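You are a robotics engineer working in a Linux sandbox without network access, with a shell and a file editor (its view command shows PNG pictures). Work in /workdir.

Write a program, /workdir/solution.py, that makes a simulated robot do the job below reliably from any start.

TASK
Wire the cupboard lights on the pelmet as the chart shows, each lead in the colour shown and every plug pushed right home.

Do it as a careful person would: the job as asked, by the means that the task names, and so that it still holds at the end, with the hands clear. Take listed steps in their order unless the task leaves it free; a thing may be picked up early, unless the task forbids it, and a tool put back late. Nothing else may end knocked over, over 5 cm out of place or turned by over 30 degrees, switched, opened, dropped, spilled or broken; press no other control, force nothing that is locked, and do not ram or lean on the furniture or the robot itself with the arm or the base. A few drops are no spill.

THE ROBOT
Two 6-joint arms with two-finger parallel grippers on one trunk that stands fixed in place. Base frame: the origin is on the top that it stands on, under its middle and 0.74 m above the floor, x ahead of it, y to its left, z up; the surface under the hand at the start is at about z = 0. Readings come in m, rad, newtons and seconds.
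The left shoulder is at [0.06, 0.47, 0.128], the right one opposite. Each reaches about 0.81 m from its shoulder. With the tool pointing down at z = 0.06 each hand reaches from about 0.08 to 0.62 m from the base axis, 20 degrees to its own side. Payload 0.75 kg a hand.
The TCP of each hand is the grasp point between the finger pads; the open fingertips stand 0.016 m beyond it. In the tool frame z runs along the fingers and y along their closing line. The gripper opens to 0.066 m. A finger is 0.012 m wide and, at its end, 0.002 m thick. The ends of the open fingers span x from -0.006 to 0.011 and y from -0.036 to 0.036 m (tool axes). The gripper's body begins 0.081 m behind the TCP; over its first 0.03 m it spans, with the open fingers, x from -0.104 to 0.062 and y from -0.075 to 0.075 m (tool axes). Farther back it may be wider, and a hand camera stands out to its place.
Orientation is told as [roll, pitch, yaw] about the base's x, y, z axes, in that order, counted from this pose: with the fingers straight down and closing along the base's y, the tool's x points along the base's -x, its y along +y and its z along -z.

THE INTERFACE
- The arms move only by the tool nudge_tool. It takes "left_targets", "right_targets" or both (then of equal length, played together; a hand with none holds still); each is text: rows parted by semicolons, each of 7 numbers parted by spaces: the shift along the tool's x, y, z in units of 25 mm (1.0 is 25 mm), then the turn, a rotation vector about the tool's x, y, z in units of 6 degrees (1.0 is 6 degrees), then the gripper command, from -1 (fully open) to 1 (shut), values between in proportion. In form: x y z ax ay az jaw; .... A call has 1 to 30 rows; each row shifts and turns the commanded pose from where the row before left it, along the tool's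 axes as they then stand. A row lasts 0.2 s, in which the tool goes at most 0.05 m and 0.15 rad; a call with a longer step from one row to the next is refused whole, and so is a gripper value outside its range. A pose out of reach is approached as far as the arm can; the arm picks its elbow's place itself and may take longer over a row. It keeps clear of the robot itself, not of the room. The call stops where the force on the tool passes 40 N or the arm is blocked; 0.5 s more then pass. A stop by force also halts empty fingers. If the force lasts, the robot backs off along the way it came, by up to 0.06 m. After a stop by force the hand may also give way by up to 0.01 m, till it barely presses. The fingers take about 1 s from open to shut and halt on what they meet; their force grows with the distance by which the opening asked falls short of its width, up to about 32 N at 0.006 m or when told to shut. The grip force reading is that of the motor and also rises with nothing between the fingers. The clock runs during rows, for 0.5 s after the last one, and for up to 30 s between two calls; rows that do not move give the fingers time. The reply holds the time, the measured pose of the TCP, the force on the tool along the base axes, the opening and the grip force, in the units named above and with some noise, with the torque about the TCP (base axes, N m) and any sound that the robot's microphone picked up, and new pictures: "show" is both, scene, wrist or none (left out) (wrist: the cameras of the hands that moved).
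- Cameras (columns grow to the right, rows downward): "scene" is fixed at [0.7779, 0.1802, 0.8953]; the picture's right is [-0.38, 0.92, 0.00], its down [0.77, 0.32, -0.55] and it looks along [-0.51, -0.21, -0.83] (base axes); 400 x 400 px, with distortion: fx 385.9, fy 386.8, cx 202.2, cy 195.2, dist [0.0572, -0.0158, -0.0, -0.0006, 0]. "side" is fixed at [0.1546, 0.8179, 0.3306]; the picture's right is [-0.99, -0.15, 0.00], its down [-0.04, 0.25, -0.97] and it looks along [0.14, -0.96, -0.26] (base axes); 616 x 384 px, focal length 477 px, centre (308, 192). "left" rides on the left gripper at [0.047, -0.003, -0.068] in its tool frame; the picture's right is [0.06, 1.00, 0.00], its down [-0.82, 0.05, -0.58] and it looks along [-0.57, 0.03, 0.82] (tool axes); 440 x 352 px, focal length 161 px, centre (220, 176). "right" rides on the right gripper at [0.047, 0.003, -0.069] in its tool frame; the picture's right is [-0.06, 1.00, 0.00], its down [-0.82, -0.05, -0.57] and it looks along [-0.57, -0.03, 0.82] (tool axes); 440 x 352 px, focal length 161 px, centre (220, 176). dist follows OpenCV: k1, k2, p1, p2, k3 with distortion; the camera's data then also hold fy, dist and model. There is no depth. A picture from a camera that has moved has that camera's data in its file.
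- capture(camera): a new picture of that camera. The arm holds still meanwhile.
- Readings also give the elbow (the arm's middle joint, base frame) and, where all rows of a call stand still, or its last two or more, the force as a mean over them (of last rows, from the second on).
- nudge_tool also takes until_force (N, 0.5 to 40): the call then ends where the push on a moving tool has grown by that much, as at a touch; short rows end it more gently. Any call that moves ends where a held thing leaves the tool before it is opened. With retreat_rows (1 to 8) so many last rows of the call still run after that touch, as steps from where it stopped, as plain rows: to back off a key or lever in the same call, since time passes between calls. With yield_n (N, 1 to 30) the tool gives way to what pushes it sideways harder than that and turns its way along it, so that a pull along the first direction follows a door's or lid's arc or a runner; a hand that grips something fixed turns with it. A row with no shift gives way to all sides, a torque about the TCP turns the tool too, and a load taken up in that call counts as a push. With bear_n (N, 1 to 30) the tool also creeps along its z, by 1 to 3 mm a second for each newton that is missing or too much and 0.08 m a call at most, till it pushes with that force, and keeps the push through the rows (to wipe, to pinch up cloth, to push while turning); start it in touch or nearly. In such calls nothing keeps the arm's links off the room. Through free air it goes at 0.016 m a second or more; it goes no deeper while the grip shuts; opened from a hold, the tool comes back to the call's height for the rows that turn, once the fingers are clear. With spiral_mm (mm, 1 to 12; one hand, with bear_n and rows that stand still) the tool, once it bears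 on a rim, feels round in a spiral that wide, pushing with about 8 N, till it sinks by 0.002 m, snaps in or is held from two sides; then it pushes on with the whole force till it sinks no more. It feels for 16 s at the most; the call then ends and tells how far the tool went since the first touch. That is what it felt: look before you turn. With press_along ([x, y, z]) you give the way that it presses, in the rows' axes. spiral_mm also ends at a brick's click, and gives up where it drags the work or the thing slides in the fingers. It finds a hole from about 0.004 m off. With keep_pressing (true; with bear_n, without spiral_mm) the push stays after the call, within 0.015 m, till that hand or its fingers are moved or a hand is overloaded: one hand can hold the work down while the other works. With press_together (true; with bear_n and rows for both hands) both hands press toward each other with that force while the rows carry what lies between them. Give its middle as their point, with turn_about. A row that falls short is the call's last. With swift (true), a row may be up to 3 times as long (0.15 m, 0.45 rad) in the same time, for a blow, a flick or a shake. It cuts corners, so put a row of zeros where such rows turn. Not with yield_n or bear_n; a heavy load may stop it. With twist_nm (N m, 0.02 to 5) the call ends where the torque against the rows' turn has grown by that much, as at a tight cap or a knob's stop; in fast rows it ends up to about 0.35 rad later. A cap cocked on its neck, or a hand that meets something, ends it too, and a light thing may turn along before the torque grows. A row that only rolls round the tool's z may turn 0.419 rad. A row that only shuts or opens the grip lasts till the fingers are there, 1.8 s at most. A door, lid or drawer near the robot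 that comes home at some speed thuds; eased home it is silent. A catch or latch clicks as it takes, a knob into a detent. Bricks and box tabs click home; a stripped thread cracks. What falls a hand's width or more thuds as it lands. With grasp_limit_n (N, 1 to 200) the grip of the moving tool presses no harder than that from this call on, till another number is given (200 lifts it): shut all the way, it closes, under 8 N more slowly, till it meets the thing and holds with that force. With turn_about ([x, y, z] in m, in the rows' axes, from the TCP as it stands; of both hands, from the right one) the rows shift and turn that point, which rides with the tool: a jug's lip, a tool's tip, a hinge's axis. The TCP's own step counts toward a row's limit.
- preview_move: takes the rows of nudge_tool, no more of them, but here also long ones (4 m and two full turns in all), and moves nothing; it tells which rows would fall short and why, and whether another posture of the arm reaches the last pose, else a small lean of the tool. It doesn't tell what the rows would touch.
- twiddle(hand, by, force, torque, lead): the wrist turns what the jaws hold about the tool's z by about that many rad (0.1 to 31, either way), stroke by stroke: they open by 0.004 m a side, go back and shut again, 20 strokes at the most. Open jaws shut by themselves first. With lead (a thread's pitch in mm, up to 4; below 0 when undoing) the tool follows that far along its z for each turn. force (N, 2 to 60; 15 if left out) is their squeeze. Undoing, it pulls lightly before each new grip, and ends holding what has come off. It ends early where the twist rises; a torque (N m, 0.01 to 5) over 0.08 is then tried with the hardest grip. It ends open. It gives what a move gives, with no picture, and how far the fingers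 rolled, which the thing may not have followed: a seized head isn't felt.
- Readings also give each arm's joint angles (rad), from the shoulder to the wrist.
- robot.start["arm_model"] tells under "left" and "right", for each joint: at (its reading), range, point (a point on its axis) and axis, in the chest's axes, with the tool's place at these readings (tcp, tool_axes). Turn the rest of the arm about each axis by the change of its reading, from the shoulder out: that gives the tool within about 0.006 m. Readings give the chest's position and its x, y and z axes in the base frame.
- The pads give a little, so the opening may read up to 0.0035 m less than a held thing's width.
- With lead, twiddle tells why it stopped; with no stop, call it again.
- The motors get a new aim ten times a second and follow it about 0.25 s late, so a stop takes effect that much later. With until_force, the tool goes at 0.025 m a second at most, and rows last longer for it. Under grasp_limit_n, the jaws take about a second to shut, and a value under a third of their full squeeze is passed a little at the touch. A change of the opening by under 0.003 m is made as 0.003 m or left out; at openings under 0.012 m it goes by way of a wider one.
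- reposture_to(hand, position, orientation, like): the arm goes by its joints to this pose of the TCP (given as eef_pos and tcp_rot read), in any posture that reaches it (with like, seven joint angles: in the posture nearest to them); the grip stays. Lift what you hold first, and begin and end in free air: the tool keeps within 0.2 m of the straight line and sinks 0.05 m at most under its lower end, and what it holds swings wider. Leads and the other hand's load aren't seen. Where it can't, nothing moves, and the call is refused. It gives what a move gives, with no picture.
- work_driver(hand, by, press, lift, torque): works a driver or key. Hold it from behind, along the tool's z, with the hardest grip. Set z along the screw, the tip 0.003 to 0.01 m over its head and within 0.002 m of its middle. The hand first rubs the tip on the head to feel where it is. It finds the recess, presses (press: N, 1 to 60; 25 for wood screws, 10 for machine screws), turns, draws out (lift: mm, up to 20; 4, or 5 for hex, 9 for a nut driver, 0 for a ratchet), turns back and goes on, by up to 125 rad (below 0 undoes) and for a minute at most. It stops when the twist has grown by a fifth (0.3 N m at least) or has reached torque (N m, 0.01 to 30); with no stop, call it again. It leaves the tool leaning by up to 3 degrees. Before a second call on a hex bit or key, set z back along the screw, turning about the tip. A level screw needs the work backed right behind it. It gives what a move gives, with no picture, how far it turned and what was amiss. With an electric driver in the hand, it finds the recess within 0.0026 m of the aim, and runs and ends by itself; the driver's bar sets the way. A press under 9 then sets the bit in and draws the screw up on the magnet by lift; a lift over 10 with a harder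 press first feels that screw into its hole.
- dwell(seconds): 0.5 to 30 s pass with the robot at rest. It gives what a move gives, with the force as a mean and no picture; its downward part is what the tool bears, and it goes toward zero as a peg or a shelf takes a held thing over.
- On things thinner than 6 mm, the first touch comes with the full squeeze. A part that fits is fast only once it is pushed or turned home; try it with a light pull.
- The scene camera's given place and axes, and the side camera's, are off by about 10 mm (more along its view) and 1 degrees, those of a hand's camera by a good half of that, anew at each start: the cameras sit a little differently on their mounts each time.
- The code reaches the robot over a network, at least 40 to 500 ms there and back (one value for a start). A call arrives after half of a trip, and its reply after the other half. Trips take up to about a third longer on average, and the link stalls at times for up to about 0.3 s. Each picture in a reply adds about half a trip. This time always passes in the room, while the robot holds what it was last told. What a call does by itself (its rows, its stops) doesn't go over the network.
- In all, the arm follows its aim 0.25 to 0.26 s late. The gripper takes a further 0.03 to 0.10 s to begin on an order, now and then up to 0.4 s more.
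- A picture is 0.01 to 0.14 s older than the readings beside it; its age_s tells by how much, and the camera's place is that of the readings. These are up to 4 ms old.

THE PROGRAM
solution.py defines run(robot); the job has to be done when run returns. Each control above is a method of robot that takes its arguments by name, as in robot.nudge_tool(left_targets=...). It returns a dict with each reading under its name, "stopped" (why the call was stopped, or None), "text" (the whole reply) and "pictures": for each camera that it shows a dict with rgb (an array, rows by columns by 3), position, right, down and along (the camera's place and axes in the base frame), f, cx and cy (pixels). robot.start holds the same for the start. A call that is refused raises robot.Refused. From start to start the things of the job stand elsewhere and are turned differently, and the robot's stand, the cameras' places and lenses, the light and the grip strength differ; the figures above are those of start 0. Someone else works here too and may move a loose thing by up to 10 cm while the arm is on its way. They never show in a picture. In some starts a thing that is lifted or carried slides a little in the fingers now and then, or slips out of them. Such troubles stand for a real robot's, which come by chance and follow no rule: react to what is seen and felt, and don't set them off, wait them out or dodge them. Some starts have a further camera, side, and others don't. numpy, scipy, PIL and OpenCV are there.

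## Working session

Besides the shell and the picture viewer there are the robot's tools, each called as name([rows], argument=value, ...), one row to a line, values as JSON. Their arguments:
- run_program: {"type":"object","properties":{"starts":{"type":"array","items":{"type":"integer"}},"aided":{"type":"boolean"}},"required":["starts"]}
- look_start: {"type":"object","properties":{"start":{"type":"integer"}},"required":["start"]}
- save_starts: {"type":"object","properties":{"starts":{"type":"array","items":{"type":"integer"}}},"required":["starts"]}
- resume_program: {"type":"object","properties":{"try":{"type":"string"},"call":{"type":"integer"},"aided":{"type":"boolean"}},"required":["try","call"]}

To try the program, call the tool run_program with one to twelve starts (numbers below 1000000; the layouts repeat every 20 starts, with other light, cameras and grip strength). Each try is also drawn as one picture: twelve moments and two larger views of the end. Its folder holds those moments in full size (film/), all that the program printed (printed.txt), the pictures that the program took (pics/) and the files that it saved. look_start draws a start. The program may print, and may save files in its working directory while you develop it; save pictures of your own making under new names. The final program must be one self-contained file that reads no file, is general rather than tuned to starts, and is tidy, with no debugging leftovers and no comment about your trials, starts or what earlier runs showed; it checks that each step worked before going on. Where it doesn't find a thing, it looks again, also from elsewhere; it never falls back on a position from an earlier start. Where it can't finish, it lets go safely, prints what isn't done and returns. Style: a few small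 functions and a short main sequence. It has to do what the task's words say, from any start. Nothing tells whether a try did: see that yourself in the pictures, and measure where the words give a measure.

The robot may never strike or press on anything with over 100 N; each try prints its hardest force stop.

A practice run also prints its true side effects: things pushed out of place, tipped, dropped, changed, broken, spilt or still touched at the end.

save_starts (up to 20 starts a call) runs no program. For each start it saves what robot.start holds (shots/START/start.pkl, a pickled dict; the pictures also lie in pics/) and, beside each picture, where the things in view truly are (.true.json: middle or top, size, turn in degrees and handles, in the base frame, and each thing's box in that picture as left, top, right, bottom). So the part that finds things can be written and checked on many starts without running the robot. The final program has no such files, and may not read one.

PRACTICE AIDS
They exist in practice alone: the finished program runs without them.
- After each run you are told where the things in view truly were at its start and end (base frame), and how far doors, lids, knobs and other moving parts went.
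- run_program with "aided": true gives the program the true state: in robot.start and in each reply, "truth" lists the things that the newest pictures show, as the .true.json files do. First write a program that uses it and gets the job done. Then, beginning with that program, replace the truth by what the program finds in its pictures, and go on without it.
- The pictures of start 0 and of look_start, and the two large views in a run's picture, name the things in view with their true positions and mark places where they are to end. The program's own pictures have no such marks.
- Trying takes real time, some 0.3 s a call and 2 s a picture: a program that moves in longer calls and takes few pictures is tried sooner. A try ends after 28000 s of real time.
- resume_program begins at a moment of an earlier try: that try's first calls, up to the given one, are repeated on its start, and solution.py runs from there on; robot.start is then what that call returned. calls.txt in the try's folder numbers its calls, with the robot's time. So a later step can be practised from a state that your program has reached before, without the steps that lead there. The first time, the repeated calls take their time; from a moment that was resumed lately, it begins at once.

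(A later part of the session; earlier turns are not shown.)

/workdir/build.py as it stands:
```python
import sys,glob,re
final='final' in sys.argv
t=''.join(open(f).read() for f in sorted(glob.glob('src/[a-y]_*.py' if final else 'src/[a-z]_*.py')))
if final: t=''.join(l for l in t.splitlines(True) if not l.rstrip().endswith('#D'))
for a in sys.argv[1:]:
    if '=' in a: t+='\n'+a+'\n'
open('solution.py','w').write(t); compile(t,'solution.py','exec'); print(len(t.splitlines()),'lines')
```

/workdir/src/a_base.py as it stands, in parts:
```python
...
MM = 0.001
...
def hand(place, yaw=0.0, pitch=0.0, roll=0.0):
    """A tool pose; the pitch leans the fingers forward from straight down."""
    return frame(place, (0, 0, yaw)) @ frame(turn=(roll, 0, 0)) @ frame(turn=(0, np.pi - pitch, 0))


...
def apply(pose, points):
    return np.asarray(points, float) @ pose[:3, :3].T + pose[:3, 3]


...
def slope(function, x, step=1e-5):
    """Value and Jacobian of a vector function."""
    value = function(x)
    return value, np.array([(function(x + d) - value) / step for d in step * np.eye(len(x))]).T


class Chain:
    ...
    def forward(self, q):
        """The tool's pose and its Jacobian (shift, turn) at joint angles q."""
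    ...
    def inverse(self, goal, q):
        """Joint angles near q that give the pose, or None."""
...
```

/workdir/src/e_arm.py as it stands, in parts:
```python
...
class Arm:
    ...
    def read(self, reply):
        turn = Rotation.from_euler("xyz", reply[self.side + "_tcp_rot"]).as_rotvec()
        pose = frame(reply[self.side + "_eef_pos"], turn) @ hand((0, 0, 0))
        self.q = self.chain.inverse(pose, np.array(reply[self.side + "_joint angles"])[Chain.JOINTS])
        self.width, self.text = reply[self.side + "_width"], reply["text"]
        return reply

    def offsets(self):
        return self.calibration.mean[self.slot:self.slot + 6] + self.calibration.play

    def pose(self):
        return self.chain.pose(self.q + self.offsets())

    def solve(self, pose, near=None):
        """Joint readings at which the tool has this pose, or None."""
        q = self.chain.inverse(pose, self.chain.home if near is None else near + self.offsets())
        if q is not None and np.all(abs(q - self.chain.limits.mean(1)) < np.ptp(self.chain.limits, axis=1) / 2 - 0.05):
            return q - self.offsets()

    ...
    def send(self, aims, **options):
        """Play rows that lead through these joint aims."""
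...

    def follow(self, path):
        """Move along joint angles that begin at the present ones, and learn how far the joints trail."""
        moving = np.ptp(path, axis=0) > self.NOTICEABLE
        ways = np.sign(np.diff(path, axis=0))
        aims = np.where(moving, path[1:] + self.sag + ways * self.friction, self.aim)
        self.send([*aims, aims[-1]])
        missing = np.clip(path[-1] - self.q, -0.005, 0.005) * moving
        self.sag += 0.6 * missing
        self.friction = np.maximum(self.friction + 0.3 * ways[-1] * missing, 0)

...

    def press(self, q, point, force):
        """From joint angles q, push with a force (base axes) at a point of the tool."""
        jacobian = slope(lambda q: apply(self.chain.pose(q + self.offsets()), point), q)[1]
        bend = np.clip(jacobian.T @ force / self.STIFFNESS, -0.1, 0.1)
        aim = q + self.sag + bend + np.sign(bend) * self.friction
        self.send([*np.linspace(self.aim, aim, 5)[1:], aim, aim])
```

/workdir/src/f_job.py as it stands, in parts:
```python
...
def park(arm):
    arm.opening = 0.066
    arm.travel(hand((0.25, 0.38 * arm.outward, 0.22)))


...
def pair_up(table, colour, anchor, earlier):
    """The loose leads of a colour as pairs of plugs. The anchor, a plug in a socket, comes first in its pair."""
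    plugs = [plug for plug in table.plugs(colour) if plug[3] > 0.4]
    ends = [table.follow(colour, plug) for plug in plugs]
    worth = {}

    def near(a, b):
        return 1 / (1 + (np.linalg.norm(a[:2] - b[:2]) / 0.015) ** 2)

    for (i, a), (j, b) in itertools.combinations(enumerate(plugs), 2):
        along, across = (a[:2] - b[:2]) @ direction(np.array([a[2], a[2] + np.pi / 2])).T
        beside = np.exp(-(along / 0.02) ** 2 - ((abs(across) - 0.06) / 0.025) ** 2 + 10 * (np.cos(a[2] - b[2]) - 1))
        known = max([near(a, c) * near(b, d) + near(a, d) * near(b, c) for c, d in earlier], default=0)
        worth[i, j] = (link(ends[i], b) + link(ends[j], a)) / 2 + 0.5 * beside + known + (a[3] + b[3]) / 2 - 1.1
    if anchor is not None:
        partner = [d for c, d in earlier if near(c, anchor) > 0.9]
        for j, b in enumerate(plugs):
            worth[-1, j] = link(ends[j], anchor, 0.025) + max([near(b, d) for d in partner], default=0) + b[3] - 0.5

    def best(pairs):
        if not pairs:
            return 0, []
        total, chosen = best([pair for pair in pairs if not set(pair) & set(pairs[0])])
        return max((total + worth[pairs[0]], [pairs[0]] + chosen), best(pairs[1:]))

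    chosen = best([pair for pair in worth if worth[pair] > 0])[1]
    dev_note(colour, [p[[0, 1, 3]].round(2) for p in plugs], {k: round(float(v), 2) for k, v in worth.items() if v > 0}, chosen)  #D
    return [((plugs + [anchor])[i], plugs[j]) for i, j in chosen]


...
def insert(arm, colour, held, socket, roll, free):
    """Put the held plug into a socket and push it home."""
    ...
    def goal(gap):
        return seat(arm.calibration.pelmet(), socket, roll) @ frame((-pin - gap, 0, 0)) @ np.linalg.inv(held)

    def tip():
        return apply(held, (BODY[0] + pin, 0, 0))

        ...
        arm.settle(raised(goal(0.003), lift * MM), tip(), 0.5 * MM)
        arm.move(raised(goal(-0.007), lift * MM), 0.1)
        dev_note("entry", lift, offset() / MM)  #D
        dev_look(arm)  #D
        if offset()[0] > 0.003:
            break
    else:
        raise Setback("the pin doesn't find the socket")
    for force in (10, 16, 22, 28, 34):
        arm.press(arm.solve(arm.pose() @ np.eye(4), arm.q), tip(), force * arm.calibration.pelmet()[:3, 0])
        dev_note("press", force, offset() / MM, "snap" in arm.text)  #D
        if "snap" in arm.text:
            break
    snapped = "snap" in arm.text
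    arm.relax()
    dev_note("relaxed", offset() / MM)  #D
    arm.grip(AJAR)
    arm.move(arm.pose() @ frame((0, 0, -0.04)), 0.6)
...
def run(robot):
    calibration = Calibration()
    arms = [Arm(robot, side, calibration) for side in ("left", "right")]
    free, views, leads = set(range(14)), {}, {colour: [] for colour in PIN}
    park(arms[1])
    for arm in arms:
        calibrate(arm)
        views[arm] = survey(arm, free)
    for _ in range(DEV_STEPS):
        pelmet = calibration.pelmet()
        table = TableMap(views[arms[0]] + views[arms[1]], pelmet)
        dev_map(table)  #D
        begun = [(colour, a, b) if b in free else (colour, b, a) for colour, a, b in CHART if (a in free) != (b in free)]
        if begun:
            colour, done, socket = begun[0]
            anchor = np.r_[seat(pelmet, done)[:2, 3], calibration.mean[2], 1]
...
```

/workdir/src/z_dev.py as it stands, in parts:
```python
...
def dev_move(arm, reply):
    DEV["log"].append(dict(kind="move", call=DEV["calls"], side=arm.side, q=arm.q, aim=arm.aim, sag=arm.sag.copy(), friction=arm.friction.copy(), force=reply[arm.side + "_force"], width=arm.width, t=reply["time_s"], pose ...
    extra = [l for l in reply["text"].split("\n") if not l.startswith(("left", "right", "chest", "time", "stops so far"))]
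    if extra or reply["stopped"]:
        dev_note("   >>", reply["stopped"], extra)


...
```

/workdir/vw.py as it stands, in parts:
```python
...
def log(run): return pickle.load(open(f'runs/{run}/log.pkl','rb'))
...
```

View /workdir/v/a.png

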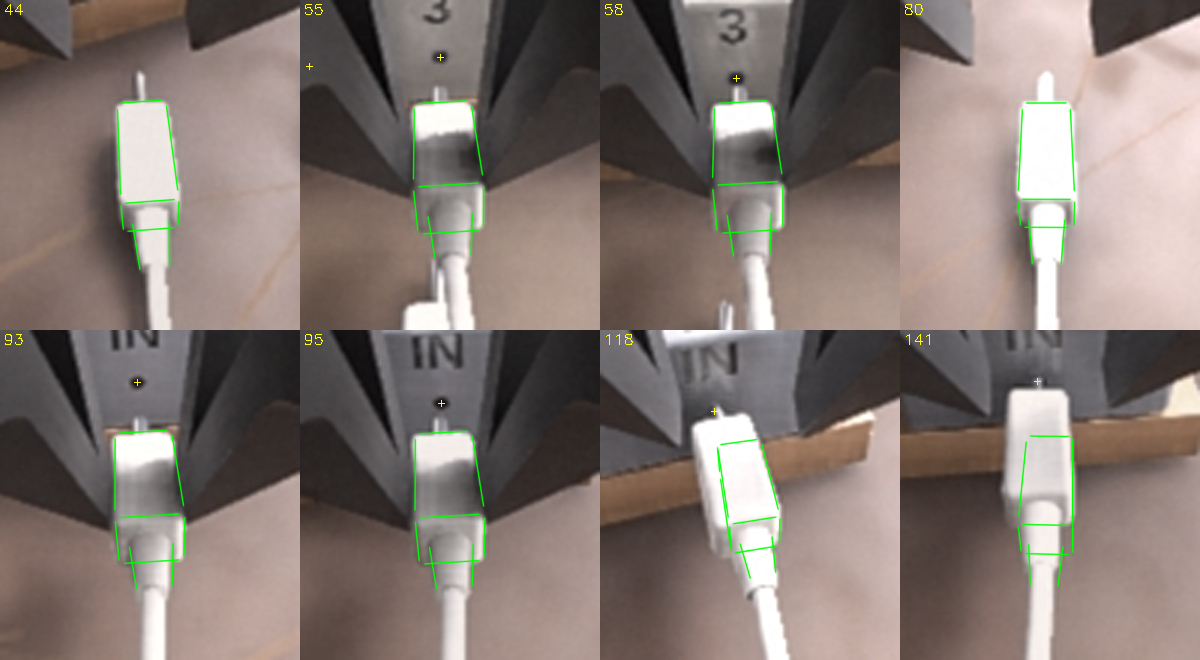

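```bash
cd /workdir && python - <<'EOF'
from vw import *
L=log('015_start0'); last=None
for e in L:
    if e['kind']=='move' and e['side']=='right' and e['call']<=108:
        dq=(e['q']-last)*1e3 if last is not None else e['q']*0; last=e['q']
        if abs(dq).max()>0.6: print(e['call'],*['%4d'%v for v in dq.clip(-999,999)],' |',*['%3d'%v for v in ((e['aim']-e['q'])*1e3).round()],' | ',*['%3d'%v for v in (e['sag']*1e3).round()],' | ',*['%2d'%v for v in (e['friction']*1e3).round()])
EOF
```

```text
22  749  573  -16 -966 -638  999  |   2  15  -6  -9  -2  12  |    3   6  -6   0   3   3  |   2  6  5  3  5  2
23    0    2   -1   -1    0    4  |   2  13  -4  -8  -2   8  |    2   8  -3  -3   0   6  |   1  7  4  5  3  3
24 -635 -404  414  935 -655 -999  |   1 -16   7 -28   8  23  |    2   8  -3  -3   0   6  |   1  7  4  5  3  3
25   -1    0    0   11    2  -12  |   3 -17   8 -39   5  35  |    2   5   0  -6   3   9  |   1  8  5  3  5  2
26  224  260 -341  -22  300  828  |   2   8  -5  -5   1   8  |    2   5   0  -6   3   9  |   1  8  5  3  5  2
27    0    0    0    0    0    0  |   2   8  -5  -5   1   8  |    2   2   0  -7   0   7  |   1  7  5  2  3  1
28  139  105 -177 -101  207 -569  |   2   6  -2  -4  -3   2  |    2   2   0  -7   0   7  |   1  7  5  2  3  1
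29    0    0    0    0    0    0  |   2   6  -1  -4  -4   2  |    1   1   2  -4  -3   4  |   1  6  4  1  2  2
30  242  356 -482 -362  522  999  |  -2   7  -2   4  -3   5  |    1   1   2  -4  -3   4  |   1  6  4  1  2  2
31    0    0    0    0    0    1  |  -2   7  -3   4  -2   3  |   -1   1   2  -1  -4   4  |   0  6  4  2  1  2
32 -168 -142  270  364 -726 -663  |   0 -19   8   1  -4  -3  |   -1   1   2  -1  -4   4  |   0  6  4  2  1  2
33    0   -1    3    2   -2   -3  |   0 -18   5  -1  -2   0  |   -1  -2   3  -1  -3   1  |   0  8  5  2  1  3
34   79  -80 -280  -67  815  -43  |   1  -1 -17  -1  14  -3  |   -1  -2   3  -1  -3   1  |   0  8  5  2  1  3
35    0    0   -1    0    1    0  |   1  -1 -16  -1  13  -3  |    1  -5   0   0   0   0  |   1  6  6  2  3  3
36 -120  115 -166  433  333 -111  |  -1   4  -1   6   3   0  |    1  -5   0   0   0   0  |   1  6  6  2  3  3
37    0    1   -1    1    2    0  |   0   3   1   4   1   0  |    0  -3   3   3   0   2  |   1  7  5  3  3  3
38 -533 -510  633 -133   -9 -553  |   5  -3   1 -13  11   7  |    0  -3   3   3   0   2  |   1  7  5  3  3  3
39    0    0    0    0    1    0  |   5  -4   1 -13   9   6  |    3   0   0   0   3   5  |   0  6  3  4  4  1
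40   96 -190  135 -214 -420  105  |  14  -2  -1 -17   5  14  |    3   0   0   0   3   5  |   0  6  3  4  4  1
42  -52  386   48 -230 -506  425  |   1   6 -10 -20   3  11  |    6   2  -2  -3   6   8  |   2  5  2  6  3  3
43    0   70   51  -49 -124   64  |  -2   6   3 -20   1  10  |    4   2  -5  -6   6   8  |   3  5  4  7  3  3
44    0    0    1    0   -1    0  |  -2   6   2 -19   2   9  |    2   2  -2  -9   5   8  |   4  5  5  9  4  2
45   14   42   48  -55  -80   75  |   2   7   6 -17  -1  10  |    2   2  -2  -9   5   8  |   4  5  5  9  4  2
46   -5    2    4    2   -7   -5  |   0   6   3 -20   7  16  |    0   2  -1  -9   4   8  |   2  5  6  9  4  2
47    3   30   12  -34  -38   42  |   1   8   5 -14  -1   9  |    1   2  -2  -9   4   8  |   2  4  5  9  4  2
48   -1    0    5   -2   -6    0  |  -1   9   1 -12   6   8  |    0   3  -1  -7   3   7  |   1  5  6  8  4  2
49    0    0    1    0    0   -3  |   0   9   0 -13   6  11  |    0   4  -3  -7   3   7  |   1  6  5  8  4  2
50   -4 -152 -112  139  257 -169  |   5 -15  -8 -18   9  17  |    0   4  -3  -7   3   7  |   1  6  5  8  4  2
51  401  305 -430  -12  143   77  |   0   8  -5  -2  -2  -5  |    0   1  -3 -10   4  10  |   1  7  4  6  5  1
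52   -4   78   64  -38 -144   42  |   2   4  15 -14 -10  14  |   -1   1  -2  -9   1   7  |   1  7  4  6  3  2
53   -2    2    8    0  -11   11  |   0   6   6   2  -1   2  |    1  -1   1  -8  -2  10  |   0  6  5  6  5  4
54    0    2   -8    3    4    1  |  -1   4  -1  -1  -5   1  |    0   0   1  -6   1  10  |   0  6  5  7  3  4
55    0    0    0    0    0    0  |  -1   3   0  -1  -6   2  |    0   0   3  -6   1  10  |   1  6  4  7  3  4
56  -12    9   -4  -27  -14  -12  |   1   6  -4  -9  -4   4  |    0   0   3  -6   1  10  |   1  6  4  7  3  4
57    0    0   -3   -2   -2    1  |   4   5  -5  -7  -2   2  |    1  -1   1  -4   0   8  |   0  6  5  6  4  4
58    0    0    0    0    0    0  |   4   5  -4  -7  -2   3  |    3  -1   1  -4   0   8  |   1  6  5  6  4  4
59    0    0    2   -9  -10    0  |   1   5   7  -8  -6   2  |    3  -1   1  -4   0   8  |   1  6  5  6  4  4
60  -16   16  -26   19    7  -25  |  -1   8  -9  -5  -1   2  |    2  -1   1  -2  -2   8  |   1  6  6  6  5  4
61    0    0    0    0    0    0  |  -1   8  -9  -4  -1   1  |    1   1  -2  -5  -4   7  |   2  7  7  4  3  5
62   -7    0   -1    5   -6  -17  | -55  -9 -14 -28  -8  19  |    1   1  -2  -5  -4   7  |   2  7  7  4  3  5
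63  -11   -1   -2   16   -9  -17  | -88  -9 -18 -46 -10  19  |    1   1  -2  -5  -4   7  |   2  7  7  4  3  5
64   -5    0   -1    6   -8   -2  | -95 -12 -24 -42 -16   4  |    1   1  -2  -5  -4   7  |   2  7  7  4  3  5
65   -3    1   -1    0   -9    0  | -97 -14 -29 -42 -19   1  |    1   1  -2  -5  -4   7  |   2  7  7  4  3  5
66    1    2   -1    0   -1    7  |   0  -2   0  -5  -2  -1  |    1   1  -2  -5  -4   7  |   2  7  7  4  3  5
67    0    0    0    0   -3    0  |   0  -2   1  -5   1   0  |    1   1  -2  -5  -4   7  |   2  7  7  4  3  5
68   21  -70  -12   25   95  -15  |   4 -26   8  -8  -9   5  |    1   1  -2  -5  -4   7  |   2  7  7  4  3  5
69    0  -25  -52   26   75  -37  |   3 -20   1 -12  -1  11  |    2  -2   1  -8  -7   9  |   2  9  6  3  2  4
70  246 -135 -181  121  502  123  |   3 -14 -15   5  10   3  |    2  -5   4 -11  -5  12  |   2 10  4  1  3  3
71    0    0   -1    0    1    0  |   3 -14 -13   5   9   3  |    1  -4   1  -8  -2   9  |   2 10  6  3  4  1
72 -126  128 -162  437  328 -114  |   1   4  -3   5   4   4  |    1  -4   1  -8  -2   9  |   2 10  6  3  4  1
73    0    0    0    0    0    0  |   1   4  -2   5   3   3  |    2  -5   2  -5  -1   6  |   1  9  5  4  5  2
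74 -535 -510  624 -134   -1 -559  |  10 -10   6 -12   4  12  |    2  -5   2  -5  -1   6  |   1  9  5  4  5  2
75    0    0    0    0    0    0  |  10  -9   5 -12   4  12  |    5  -2   1  -7  -1   9  |   0  8  5  5  5  1
76  102 -189  135 -217 -428  111  |  14  -8   6 -13   0  15  |    5  -2   1  -7  -1   9  |   0  8  5  5  5  1
78 -120  356   85 -301 -408  803  |   0   4  -8 -13   3   7  |    8  -1   2  -8   2  12  |   2  7  5  5  3  2
79   -4   68   55  -46 -116   67  |   0   6   8 -10  -2   4  |    5  -2  -1  -8   4   9  |   3  7  6  5  2  1
80    0    0    0    1    0   -3  |   0   5   8 -12  -3   7  |    4  -1   1  -6   2   6  |   4  7  7  4  3  0
81   17   68   27  -42  -55  143  |   2   6   7 -12   0   6  |    4  -1   1  -6   2   6  |   4  7  7  4  3  0
82  -10    0    5    0   -7   -1  |   3   6   1 -12   8   7  |    1  -1   0  -7   3   6  |   2  7  7  5  3  0
83    0    0   -1    4    1   -8  |   6 -11  -7 -17   7  16  |    3  -1   0  -7   3   6  |   1  7  7  5  3  0
84    0   -2   -1    2    0   -4  |   7 -12  -7 -20   6  20  |    4  -3   0  -7   3   6  |   1  8  7  5  3  0
85    1   30   17  -26  -43   34  |   9  12   1 -20   7  19  |    4  -3   0  -7   3   6  |   1  8  7  5  3  0
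86   -1    5   -2    2   -3   -6  |   4   9  -9 -22  11  25  |    6   0  -3 -10   6   9  |   2 10  5  7  1  2
87    0    0   -1    0    1    6  |   4   8  -7 -23   9  19  |    7  -1  -3 -10   6   9  |   2 10  5  7  1  2
88   -1 -163 -109  113  246 -160  |   6 -13 -12 -12  14  11  |    7  -1  -3 -10   6   9  |   2 10  5  7  1  2
89  -88  -53   51  243 -215 -999  |   1   6  -6 -18  -4   8  |    7  -2  -5 -13   9  11  |   2 10  6  5  3  1
90   -1  103   87  -35 -196   37  |   0   6   4 -34   3  20  |    5  -3  -2 -16   6   9  |   3 10  5  4  4  1
91   -7   15  -12  -12    8    6  |   2   2  -6 -23   6  14  |    4  -4  -1 -19   7  12  |   4 10  5  5  4  3
92    1    0   -2    8    2   -8  |   9 -17  -5 -31   4  22  |    5  -6  -1 -19   4  12  |   3  8  5  5  2  3
93    0    0    0    1   -1   -7  |   9 -17  -5 -33   6  29  |    5  -8   0 -19   4  12  |   3  9  5  5  2  3
94   -7   14  -21   12   -1  -16  |   4   4  -9 -23   7  19  |    5  -8   0 -19   4  12  |   3  9  5  5  2  3
95    0    0    0    0    0    0  |   4   3  -8 -23   7  19  |    6  -7  -2 -22   4  15  |   3 10  6  3  2  1
96    0    7   -6  -10   -6    6  |   3   5 -12 -22   5  12  |    6  -7  -2 -22   4  15  |   3 10  6  3  2  1
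97   -9   27  -34   13   11  -17  |   4   6 -17 -21   7  14  |    6  -5  -5 -20   6  15  |   3 10  7  2  1  1
99   -4    1   -7   11    6  -11  |  -7 -21 -20 -39 -15  25  |    6  -5  -8 -22   6  16  |   3 11  9  1  1  1
100   -2    0   -5    1    3   -7  | -19 -21 -29 -31 -21  21  |    6  -5  -8 -22   6  16  |   3 11  9  1  1  1
101   -3    0   -2    7    0   -9  | -28 -21 -39 -40 -25  23  |    6  -5  -8 -22   6  16  |   3 11  9  1  1  1
102   -1    0   -1    4    2   -4  | -38 -24 -46 -39 -36  17  |    6  -5  -8 -22   6  16  |   3 11  9  1  1  1
103   -4    0   -2   14    1  -17  | -45 -27 -52 -50 -44  29  |    6  -5  -8 -22   6  16  |   3 11  9  1  1  1
104    2    1   -2   -1    2    3  |   4  -7  -6 -21   4  12  |    6  -5  -8 -22   6  16  |   3 11  9  1  1  1
105    0    0    1   14   -2  -19  |   4  -6  -7 -36   6  32  |    6  -5  -8 -22   6  16  |   3 11  9  1  1  1
106   10 -116  -14   18  121  -21  |   6 -13 -11 -28   9  26  |    6  -5  -8 -22   6  16  |   3 11  9  1  1  1
107   -1  -36  -31    3   65  -12  |   8  -7 -14 -22   6  23  |    4  -3  -5 -25   7  19  |   2 10  7  0  2  0
108  799  246 -681 -100  694  802  |   3   8 -11   4   5   2  |    4   0  -6 -23   5  21  |   2  8  8  1  1  0
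```

```bash
cd /workdir && python - <<'EOF'
e=open('src/e_arm.py').read()
e=e.replace('''    def follow(self, path):''','''    def reposture(self, pose):
        """Go to a pose by the joints, which also fixes the robot's aim at a known place."""
        aim = self.chain.inverse(pose, self.chain.home)
        angles = Rotation.from_matrix((pose @ hand((0, 0, 0)))[:3, :3]).as_euler("xyz")
        reply = self.robot.reposture_to(hand=self.side, position=pose[:3, 3].tolist(), orientation=angles.tolist(),
                                        like=np.insert(aim, 2, 0).tolist())
        self.read(reply)
        self.aim = aim
        dev_move(self, reply)  #D

    def follow(self, path):''')
e=e[:e.index("    def press(")]+'''    def press(self, goal, point, force):
        """Aim at a pose, and beyond it so that a point of the tool pushes with a force (base axes)."""
        q = self.solve(goal, self.q)
        jacobian = slope(lambda q: apply(self.chain.pose(q + self.offsets()), point), q)[1]
        ways = np.tanh(20 * np.linalg.solve(self.chain.forward(q)[1], np.r_[force / np.linalg.norm(force), 0, 0, 0]) / 10)
        aim = q + self.sag + ways * self.friction + np.clip(jacobian.T @ force / self.STIFFNESS, -0.1, 0.1)
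        self.send([*np.linspace(self.aim, aim, 5)[1:], aim, aim])
'''
open('src/e_arm.py','w').write(e)
f=open('src/f_job.py').read()
f=f.replace("    park(arms[1])\n","    for arm in arms:\n        arm.reposture(hand((0.25, 0.38 * arm.outward, 0.22)))\n")
f=f.replace("arm.press(arm.solve(arm.pose() @ np.eye(4), arm.q), tip()","arm.press(goal(-pin), tip()").replace("(10, 16, 22, 28, 34)","(6, 12, 18, 24, 30)")
f=f.replace('''[p[[0, 1, 3]].round(2) for p in plugs]''','''" ".join("%.0f,%.0f:%.2f" % (p[0] / MM, p[1] / MM, p[3]) for p in plugs)''')
open('src/f_job.py','w').write(f)
EOF
python build.py DEV_STEPS=2
cat > lag.py <<'EOF'
from vw import *
L=log(sys.argv[1]); last=None; a,b=map(int,sys.argv[3:5])
for e in L:
    if e['kind']=='move' and e['side'][0]==sys.argv[2]:
        dq=(e['q']-last)*1e3 if last is not None else e['q']*0; last=e['q']
        if abs(dq).max()>1.5 and a<=e['call']<=b: print(e['call'],*['%d'%v for v in dq.clip(-99,99)],'|',*['%d'%v for v in ((e['aim']-e['q'])*1e3).round()],'|',*['%d'%v for v in np.round(e['force'])])
EOF
```

```text
778 lines
```

run_program(starts=[0])

```text
start 0: the program ran to its end; ended at 318 s after 154 calls; force stops 0; side effects: none; picture: runs/016_start0/film.png
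truly, at the start (base frame, m): red lead middle [0.195, 0.293, 0.003]; red plug middle [0.311, 0.334, 0.007], turned -80.0 degrees; red plug middle [0.309, 0.275, 0.007], turned -82.0 degrees; blue lead middle [0.262, 0.228, 0.003]; blue plug middle [0.384, 0.231, 0.007], turned -101.0 degrees; blue plug middle [0.371, 0.177, 0.007], turned -101.0 degrees; red lead middle [0.264, 0.062, 0.003]; red plug middle [0.365, 0.125, 0.007], turned -71.0 degrees; red plug middle [0.383, 0.072, 0.007], turned -71.0 degrees; white lead middle [0.234, -0.048, 0.003]; white plug middle [0.349, -0.009, 0.007], turned -85.0 degrees; white plug middle [0.354, -0.065, 0.007], turned -85.0 degrees; white lead middle [0.277, -0.177, 0.004]; white plug middle [0.394, -0.156, 0.007], turned -92.0 degrees; white plug middle [0.394, -0.211, 0.007], turned -98.0 degrees; blue lead middle [0.243, -0.233, 0.003]
truly, at the end (base frame, m): red lead middle [0.195, 0.293, 0.003]; red plug middle [0.311, 0.334, 0.007], turned -80.0 degrees; red plug middle [0.309, 0.275, 0.007], turned -82.0 degrees; blue lead middle [0.262, 0.228, 0.003]; blue plug middle [0.384, 0.231, 0.007], turned -101.0 degrees; blue plug middle [0.371, 0.177, 0.007], turned -101.0 degrees; red lead middle [0.264, 0.062, 0.003]; red plug middle [0.365, 0.125, 0.007], turned -71.0 degrees; red plug middle [0.383, 0.072, 0.007], turned -71.0 degrees; white lead middle [0.234, -0.048, 0.003]; white plug middle [0.349, -0.009, 0.007], turned -85.0 degrees; white plug middle [0.354, -0.065, 0.007], turned -85.0 degrees; white lead middle [0.276, -0.177, 0.004]; white plug middle [0.394, -0.156, 0.007], turned -91.0 degrees; white plug middle [0.394, -0.211, 0.007], turned -96.0 degrees; blue lead middle [0.243, -0.233,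 0.003]
free {0, 1, 2, 3, 4, 5, 6, 7, 8, 10, 11, 12, 13}
calls 154 robot s 317 real s 514
```

```bash
cd /workdir && grep -v err runs/016_start0/notes.txt | cut -c1-200 | head -60; python lag.py 016_start0 r 0 200
```

```text
42 red 308,330:0.89 305,270:0.85 336,509:0.81 360,121:0.80 378,68:0.70 419,583:0.53 401,585:0.47 {(0, 1): 0.94, (3, 4): 1.07} [(0, 1), (3, 4)]
42 blue 378,225:0.90 362,175:0.85 349,-261:0.79 331,-309:0.70 435,531:0.48 416,608:0.44 206,265:0.42 {(0, 1): 1.08, (2, 3): 0.89} [(0, 1), (2, 3)]
42 white 349,-66:0.99 414,-362:0.98 389,-160:0.89 396,-416:0.85 385,-215:0.84 342,-12:0.83 322,608:0.66 411,516:0.48 64,-175:0.46 64,-194:0.46 {(0, 5): 1.21, (1, 3): 1.23, (2, 4): 1.16} [(0, 5), (1, 3
42 
STEP white [ 0.414 -0.362 -0.314  0.979] 9 right 0.0
45 fit table 1.34 [-4.7  0.7 -0. ] [ 0.  -0.2 -0.1] at [ 0.409 -0.36   0.006] 
56 width 0.0117
62 fit hand 1.08 [ 0.4 -0.1  0.1] [ 0.2  1.4 -0.6] at [ 0.415 -0.161  0.034] 
65 fit hand 1.15 [-0.2  0.   0.1] [ 0.   0.7 -0. ] at [ 0.426 -0.162  0.033] 
67 entry 0 [ 1.415  3.551 -2.03 ]
75 entry 1.5 [1.206 2.581 0.49 ]
83 entry -1.5 [ 2.035  0.44  -1.666]
91 entry 3 [1.103 4.828 1.907]
99 entry -3 [ 1.328  4.071 -4.395]
99 SETBACK the pin doesn't find the socket
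110 red 308,330:0.89 305,270:0.85 336,509:0.81 362,124:0.80 380,71:0.78 425,588:0.52 401,585:0.47 {(0, 1): 1.94, (3, 4): 1.98} [(0, 1), (3, 4)]
110 blue 378,226:0.90 362,172:0.83 350,-260:0.83 331,-308:0.71 416,608:0.44 206,265:0.42 221,195:0.40 {(0, 1): 2.11, (2, 3): 1.89} [(0, 1), (2, 3)]
110 white 342,-9:1.08 439,-154:1.04 349,-64:1.01 388,-212:0.89 399,-412:0.82 388,-156:0.77 322,608:0.66 335,-202:0.60 66,-191:0.56 66,-174:0.50 {(0, 2): 2.31, (1, 4): 1.35, (1, 7): 0.64, (3, 4): 0.31,
110 
STEP white [ 0.439 -0.154  0.419  1.037] 9 right 0.0
113 fit table 1.60 [-7.   3.9  0. ] [-0.2 -0.4  4.8] at [ 0.431 -0.153  0.007] 
121 width 0.012
126 fit hand 1.10 [ 1.1 -0.1 -0. ] [ 0.3  0.5 -0.3] at [ 0.416 -0.161  0.033] 
128 fit hand 1.17 [-0.  0. -0.] [ 0.1  0.5 -0.1] at [ 0.426 -0.162  0.034] 
131 entry 0 [ 1.881  2.624 -1.212]
136 entry 1.5 [ 1.953  4.158 -0.892]
140 entry -1.5 [ 7.899 -0.541 -1.396]
141 press 6 [12.138 -0.938 -1.176] False
142    >> None ['heard: snap']
142 press 12 [15.646 -1.382 -0.876] True
143 relaxed [15.848 -0.56  -1.186]
23 99 99 -4 -99 -99 99 | -1 -5 -15 -8 0 0 | -2 -4 1
25 -99 -99 99 99 -99 -99 | -7 -12 -4 19 0 -23 | 5 2 -2
26 0 0 0 0 2 0 | -7 -12 -3 20 -2 -24 | 5 3 -2
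27 99 99 -99 32 99 99 | -1 -2 -14 5 3 1 | -5 -3 -1
28 0 0 0 1 0 -1 | 0 -2 -13 4 3 3 | -5 -4 -1
29 99 99 -99 -99 99 -99 | 0 -4 -17 5 6 -6 | -2 -4 -2
31 99 99 -99 -99 99 99 | 0 -10 -8 -2 1 5 | -3 -7 -2
32 0 0 0 0 0 1 | 0 -11 -8 -2 1 3 | -2 -5 0
33 -99 -99 99 99 -99 -99 | -4 -28 -2 3 -8 -9 | 4 7 -2
34 0 0 1 2 -2 -2 | -4 -27 -4 0 -6 -7 | 3 6 -1
35 77 -74 -99 -63 99 -51 | 5 -22 -18 -6 8 -2 | 0 -2 -3
37 -99 99 -99 99 99 -99 | -4 -7 -10 6 5 -2 | -3 -3 -1
39 -99 -99 99 -99 0 -99 | 0 -18 4 2 3 -2 | 5 3 1
41 99 -99 99 -99 -99 99 | 7 -18 3 -5 -6 11 | 4 2 2
43 -68 99 41 -99 -99 99 | 2 -2 -7 -12 -9 18 | -5 -2 0
44 3 75 71 -56 -99 79 | 6 -2 -1 -4 -4 6 | 1 0 2
45 0 0 0 0 0 -1 | 6 -2 -1 -4 -3 7 | 0 0 3
46 14 48 45 -43 -85 67 | 2 -2 -5 -4 3 8 | -2 0 1
47 -3 0 0 -1 4 3 | -2 -17 -5 -2 -2 5 | 3 1 -2
48 -2 0 -1 -2 -4 1 | -1 -17 -12 0 2 3 | 1 0 -2
49 2 34 9 -29 -31 39 | 0 -2 -3 1 -6 -3 | 0 0 3
50 0 1 0 0 -4 -3 | 2 -1 -11 1 -2 1 | -3 -2 2
51 0 2 1 -4 -1 8 | 2 -4 -2 5 0 -8 | 0 -2 3
52 1 0 4 -1 -2 -1 | 2 -19 -4 7 3 -6 | 4 2 -2
53 0 0 -1 6 3 -7 | 2 -22 -2 0 -1 1 | 4 1 -4
54 -1 0 -4 0 -1 -1 | -1 -23 -9 1 0 3 | -1 0 -4
55 0 0 0 -2 0 1 | -1 -25 1 4 1 1 | 6 4 -3
56 0 -1 2 0 -1 0 | 0 -24 -2 5 3 0 | 6 4 0
57 -3 -99 -99 99 99 -99 | 3 -24 -10 -3 3 7 | 2 1 -4
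58 99 99 -99 6 99 49 | 4 -12 -4 -2 -5 5 | -4 -5 0
59 1 63 74 -34 -99 59 | 4 -7 6 -10 -11 10 | 2 1 2
60 -8 5 0 -11 -7 -5 | 2 -4 -11 0 -6 5 | -4 -4 1
61 6 2 -1 -4 -2 9 | 2 -5 -10 5 -3 -5 | -2 -2 2
63 -6 14 -12 -18 -7 0 | -6 -6 -16 1 -5 -7 | -4 -4 1
64 -5 0 -2 0 -3 0 | -4 -27 -17 2 -2 -6 | 0 0 -2
65 0 0 0 0 -1 -1 | -3 -26 -17 1 0 -5 | 0 2 -3
66 -2 1 -3 -8 -2 -1 | -3 -5 -17 -3 2 -3 | -3 -3 2
67 -5 19 -24 12 2 -23 | -13 -3 -26 -7 3 -3 | -10 -6 2
68 2 -11 25 -15 0 18 | 3 -34 -3 -3 3 8 | 6 7 -2
69 2 -7 -10 0 1 5 | 4 -32 -14 -4 2 2 | 2 2 -4
70 1 0 7 -5 -1 3 | 3 -33 -1 1 3 -2 | 6 7 -2
71 1 -1 4 0 0 -1 | 3 -33 -4 1 4 -1 | 6 6 -4
72 -5 -1 -6 1 0 0 | -1 -32 -15 0 3 -1 | 2 4 -4
73 4 0 5 4 0 -5 | 4 -5 -4 -5 3 5 | 0 1 2
74 -5 3 -4 3 1 -7 | 1 -7 -14 -8 2 12 | -5 -3 2
75 0 17 -28 4 16 -10 | -13 -6 -17 -3 -8 -11 | -9 -8 0
76 7 -12 24 -12 -20 20 | 0 -34 5 -2 -9 5 | 3 4 -3
77 -6 -3 10 0 -9 -1 | -1 -31 -3 -2 1 7 | 6 7 -2
78 0 0 1 0 0 4 | 3 -31 -1 -2 2 2 | 5 6 -2
79 2 0 4 -2 -2 2 | 3 -6 -5 1 4 -1 | 0 1 2
80 0 0 -3 1 3 0 | 2 -6 -15 -1 0 0 | -4 -5 0
81 0 1 -2 1 0 0 | -1 -6 -12 -2 0 0 | -5 -5 0
82 -1 1 1 -1 0 -2 | -1 -7 -4 -1 0 3 | 0 1 2
83 -8 16 -32 15 24 -26 | -9 -2 -18 -7 -16 -9 | -16 -11 6
84 6 -24 25 -15 -16 18 | 3 -31 -6 1 -1 3 | 4 5 -2
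85 0 -2 4 1 0 2 | 5 -31 -5 0 0 1 | 6 6 -2
86 2 0 10 -3 -5 2 | 3 -1 -15 3 5 -2 | 2 0 2
87 -5 -1 -11 2 5 -4 | -1 -30 -13 0 0 3 | 0 1 -4
88 7 7 2 -4 -6 6 | 1 -6 -9 5 6 -3 | 2 1 2
89 -4 -8 3 4 0 -5 | 0 -31 -7 1 6 2 | 6 7 -3
90 0 4 0 1 2 -1 | 3 -9 -7 -1 4 4 | -2 -3 0
91 -2 18 -36 16 18 -31 | -14 -7 -21 -5 -4 -4 | -11 -8 0
92 2 -3 21 -17 -19 32 | 1 -36 3 -4 -6 12 | 5 5 -3
93 0 -5 8 0 -4 0 | 1 -34 -1 -4 -1 11 | 5 6 -2
94 -7 -3 13 0 -8 6 | 2 -30 -8 -3 7 5 | 5 7 -2
95 4 1 -6 0 4 4 | 4 -9 -13 -4 3 1 | -3 -3 0
96 1 0 4 -1 0 -2 | 5 -8 -7 -3 4 4 | 2 1 3
97 2 0 -1 -1 2 1 | 2 -7 -15 -2 1 3 | -3 -4 0
98 -1 0 -4 4 1 -1 | 0 -6 -13 -6 -1 4 | -4 -4 0
99 -4 18 -23 7 2 -27 | -13 -2 -24 -5 3 -2 | -9 -6 0
100 2 0 -2 -3 2 6 | -5 -18 -11 -1 -4 -2 | 0 2 -1
101 -2 0 0 1 0 -3 | -2 -18 -10 -3 -4 1 | -2 -2 -1
102 -4 -86 -99 48 99 -90 | 2 -35 -11 -1 2 6 | 1 2 -5
103 99 -99 -99 99 99 99 | 3 -26 -18 2 7 9 | 1 2 -4
104 0 0 -1 0 1 0 | 3 -26 -16 2 5 9 | 1 2 -2
105 -99 99 -99 99 99 -99 | -2 -8 -12 8 6 1 | -3 -3 0
107 -99 -99 99 -99 -3 -99 | -2 -23 2 -5 8 -1 | 6 3 0
109 99 -99 99 -99 -99 99 | 4 -16 -2 -1 -3 5 | 6 2 3
111 99 99 -99 -48 -99 -99 | 4 -5 -5 -6 -9 6 | -2 -2 1
112 4 45 69 -29 -99 41 | 0 0 -5 4 -1 -5 | 0 1 4
114 -4 28 61 29 -93 -84 | -1 -1 -9 12 2 -13 | 0 0 4
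115 -2 27 8 12 -35 -9 | 1 -3 -7 0 3 0 | 0 2 3
116 -2 0 1 2 0 -4 | 1 -25 -6 -2 2 4 | 4 5 -2
117 5 0 0 -7 1 10 | 1 -27 -5 5 1 -7 | 3 3 -2
118 0 0 0 1 2 -1 | -3 -29 -5 4 -1 -5 | 4 3 -3
119 -5 -1 2 10 -3 -11 | 1 -29 -12 -7 2 7 | 2 3 -4
121 1 0 -2 -7 6 5 | 1 -28 -11 1 -4 1 | 0 -1 0
122 0 -99 -99 48 99 -48 | 1 -31 -16 -11 3 11 | 1 1 -5
123 96 -5 5 -99 99 99 | 2 -8 -15 -2 6 0 | -5 -5 -1
124 0 66 68 -39 -99 57 | 2 -4 -3 -2 -2 1 | 2 1 3
125 -6 11 -5 8 0 -9 | 0 -5 -15 1 -2 1 | -3 -6 2
127 -15 14 -23 -3 -1 -22 | 3 -5 -14 -10 -1 8 | -5 -5 0
129 0 4 -3 -22 0 12 | 4 -5 -14 -4 -1 1 | -4 -5 2
130 4 0 1 -4 -1 1 | 3 -6 -4 0 1 0 | -1 0 3
131 -8 17 -29 19 13 -20 | -8 -5 -17 -2 0 -5 | -8 -6 1
132 4 -21 24 -13 -8 9 | 3 -30 -3 -3 -3 6 | 7 6 -2
133 2 0 1 -1 -2 7 | 2 -30 -1 -1 0 -2 | 5 5 0
134 0 -1 6 0 -1 -1 | 2 -30 -3 0 1 -1 | 5 5 -2
135 0 0 0 0 -1 -4 | -1 -29 -17 -1 3 4 | 0 1 -4
136 -6 22 -31 17 8 -15 | -13 -5 -22 -5 5 -6 | -10 -7 0
137 2 -7 19 -11 -4 13 | 3 -39 6 -8 -7 13 | 6 6 -2
138 1 -8 8 -6 -6 9 | 4 -32 -1 -2 -1 4 | 6 6 -2
139 3 0 6 -7 -3 12 | 1 -5 -4 5 3 -9 | 0 -1 2
140 -18 24 -41 10 18 -31 | -7 -9 -15 1 -5 -9 | -8 -7 0
141 -13 8 -21 25 10 -27 | -43 -11 -19 -20 -17 -5 | -14 -4 1
142 -6 2 -3 0 -6 -8 | -74 -15 -20 -28 -15 4 | -20 -4 1
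143 0 2 -2 1 0 4 | -3 -23 -7 -5 -5 -5 | -1 -1 -2
144 -2 1 -1 -1 -2 -7 | -1 -24 -5 -3 -2 2 | 1 1 0
145 18 -80 -11 19 84 -22 | 6 -36 -10 -3 3 3 | 3 1 -5
146 1 -33 -33 15 57 -29 | 4 -29 -18 -5 8 2 | 2 0 -4
147 99 -99 -99 99 99 99 | 1 -30 -7 3 -1 1 | 1 0 -4
149 -99 99 -99 99 99 -99 | -1 -1 -18 8 6 -1 | -4 -5 -2
151 -99 -99 99 -99 1 -99 | -7 -18 1 -3 7 -11 | 6 2 1
153 92 -99 99 -99 -99 92 | 8 -15 -3 -6 -3 9 | 5 4 2
```

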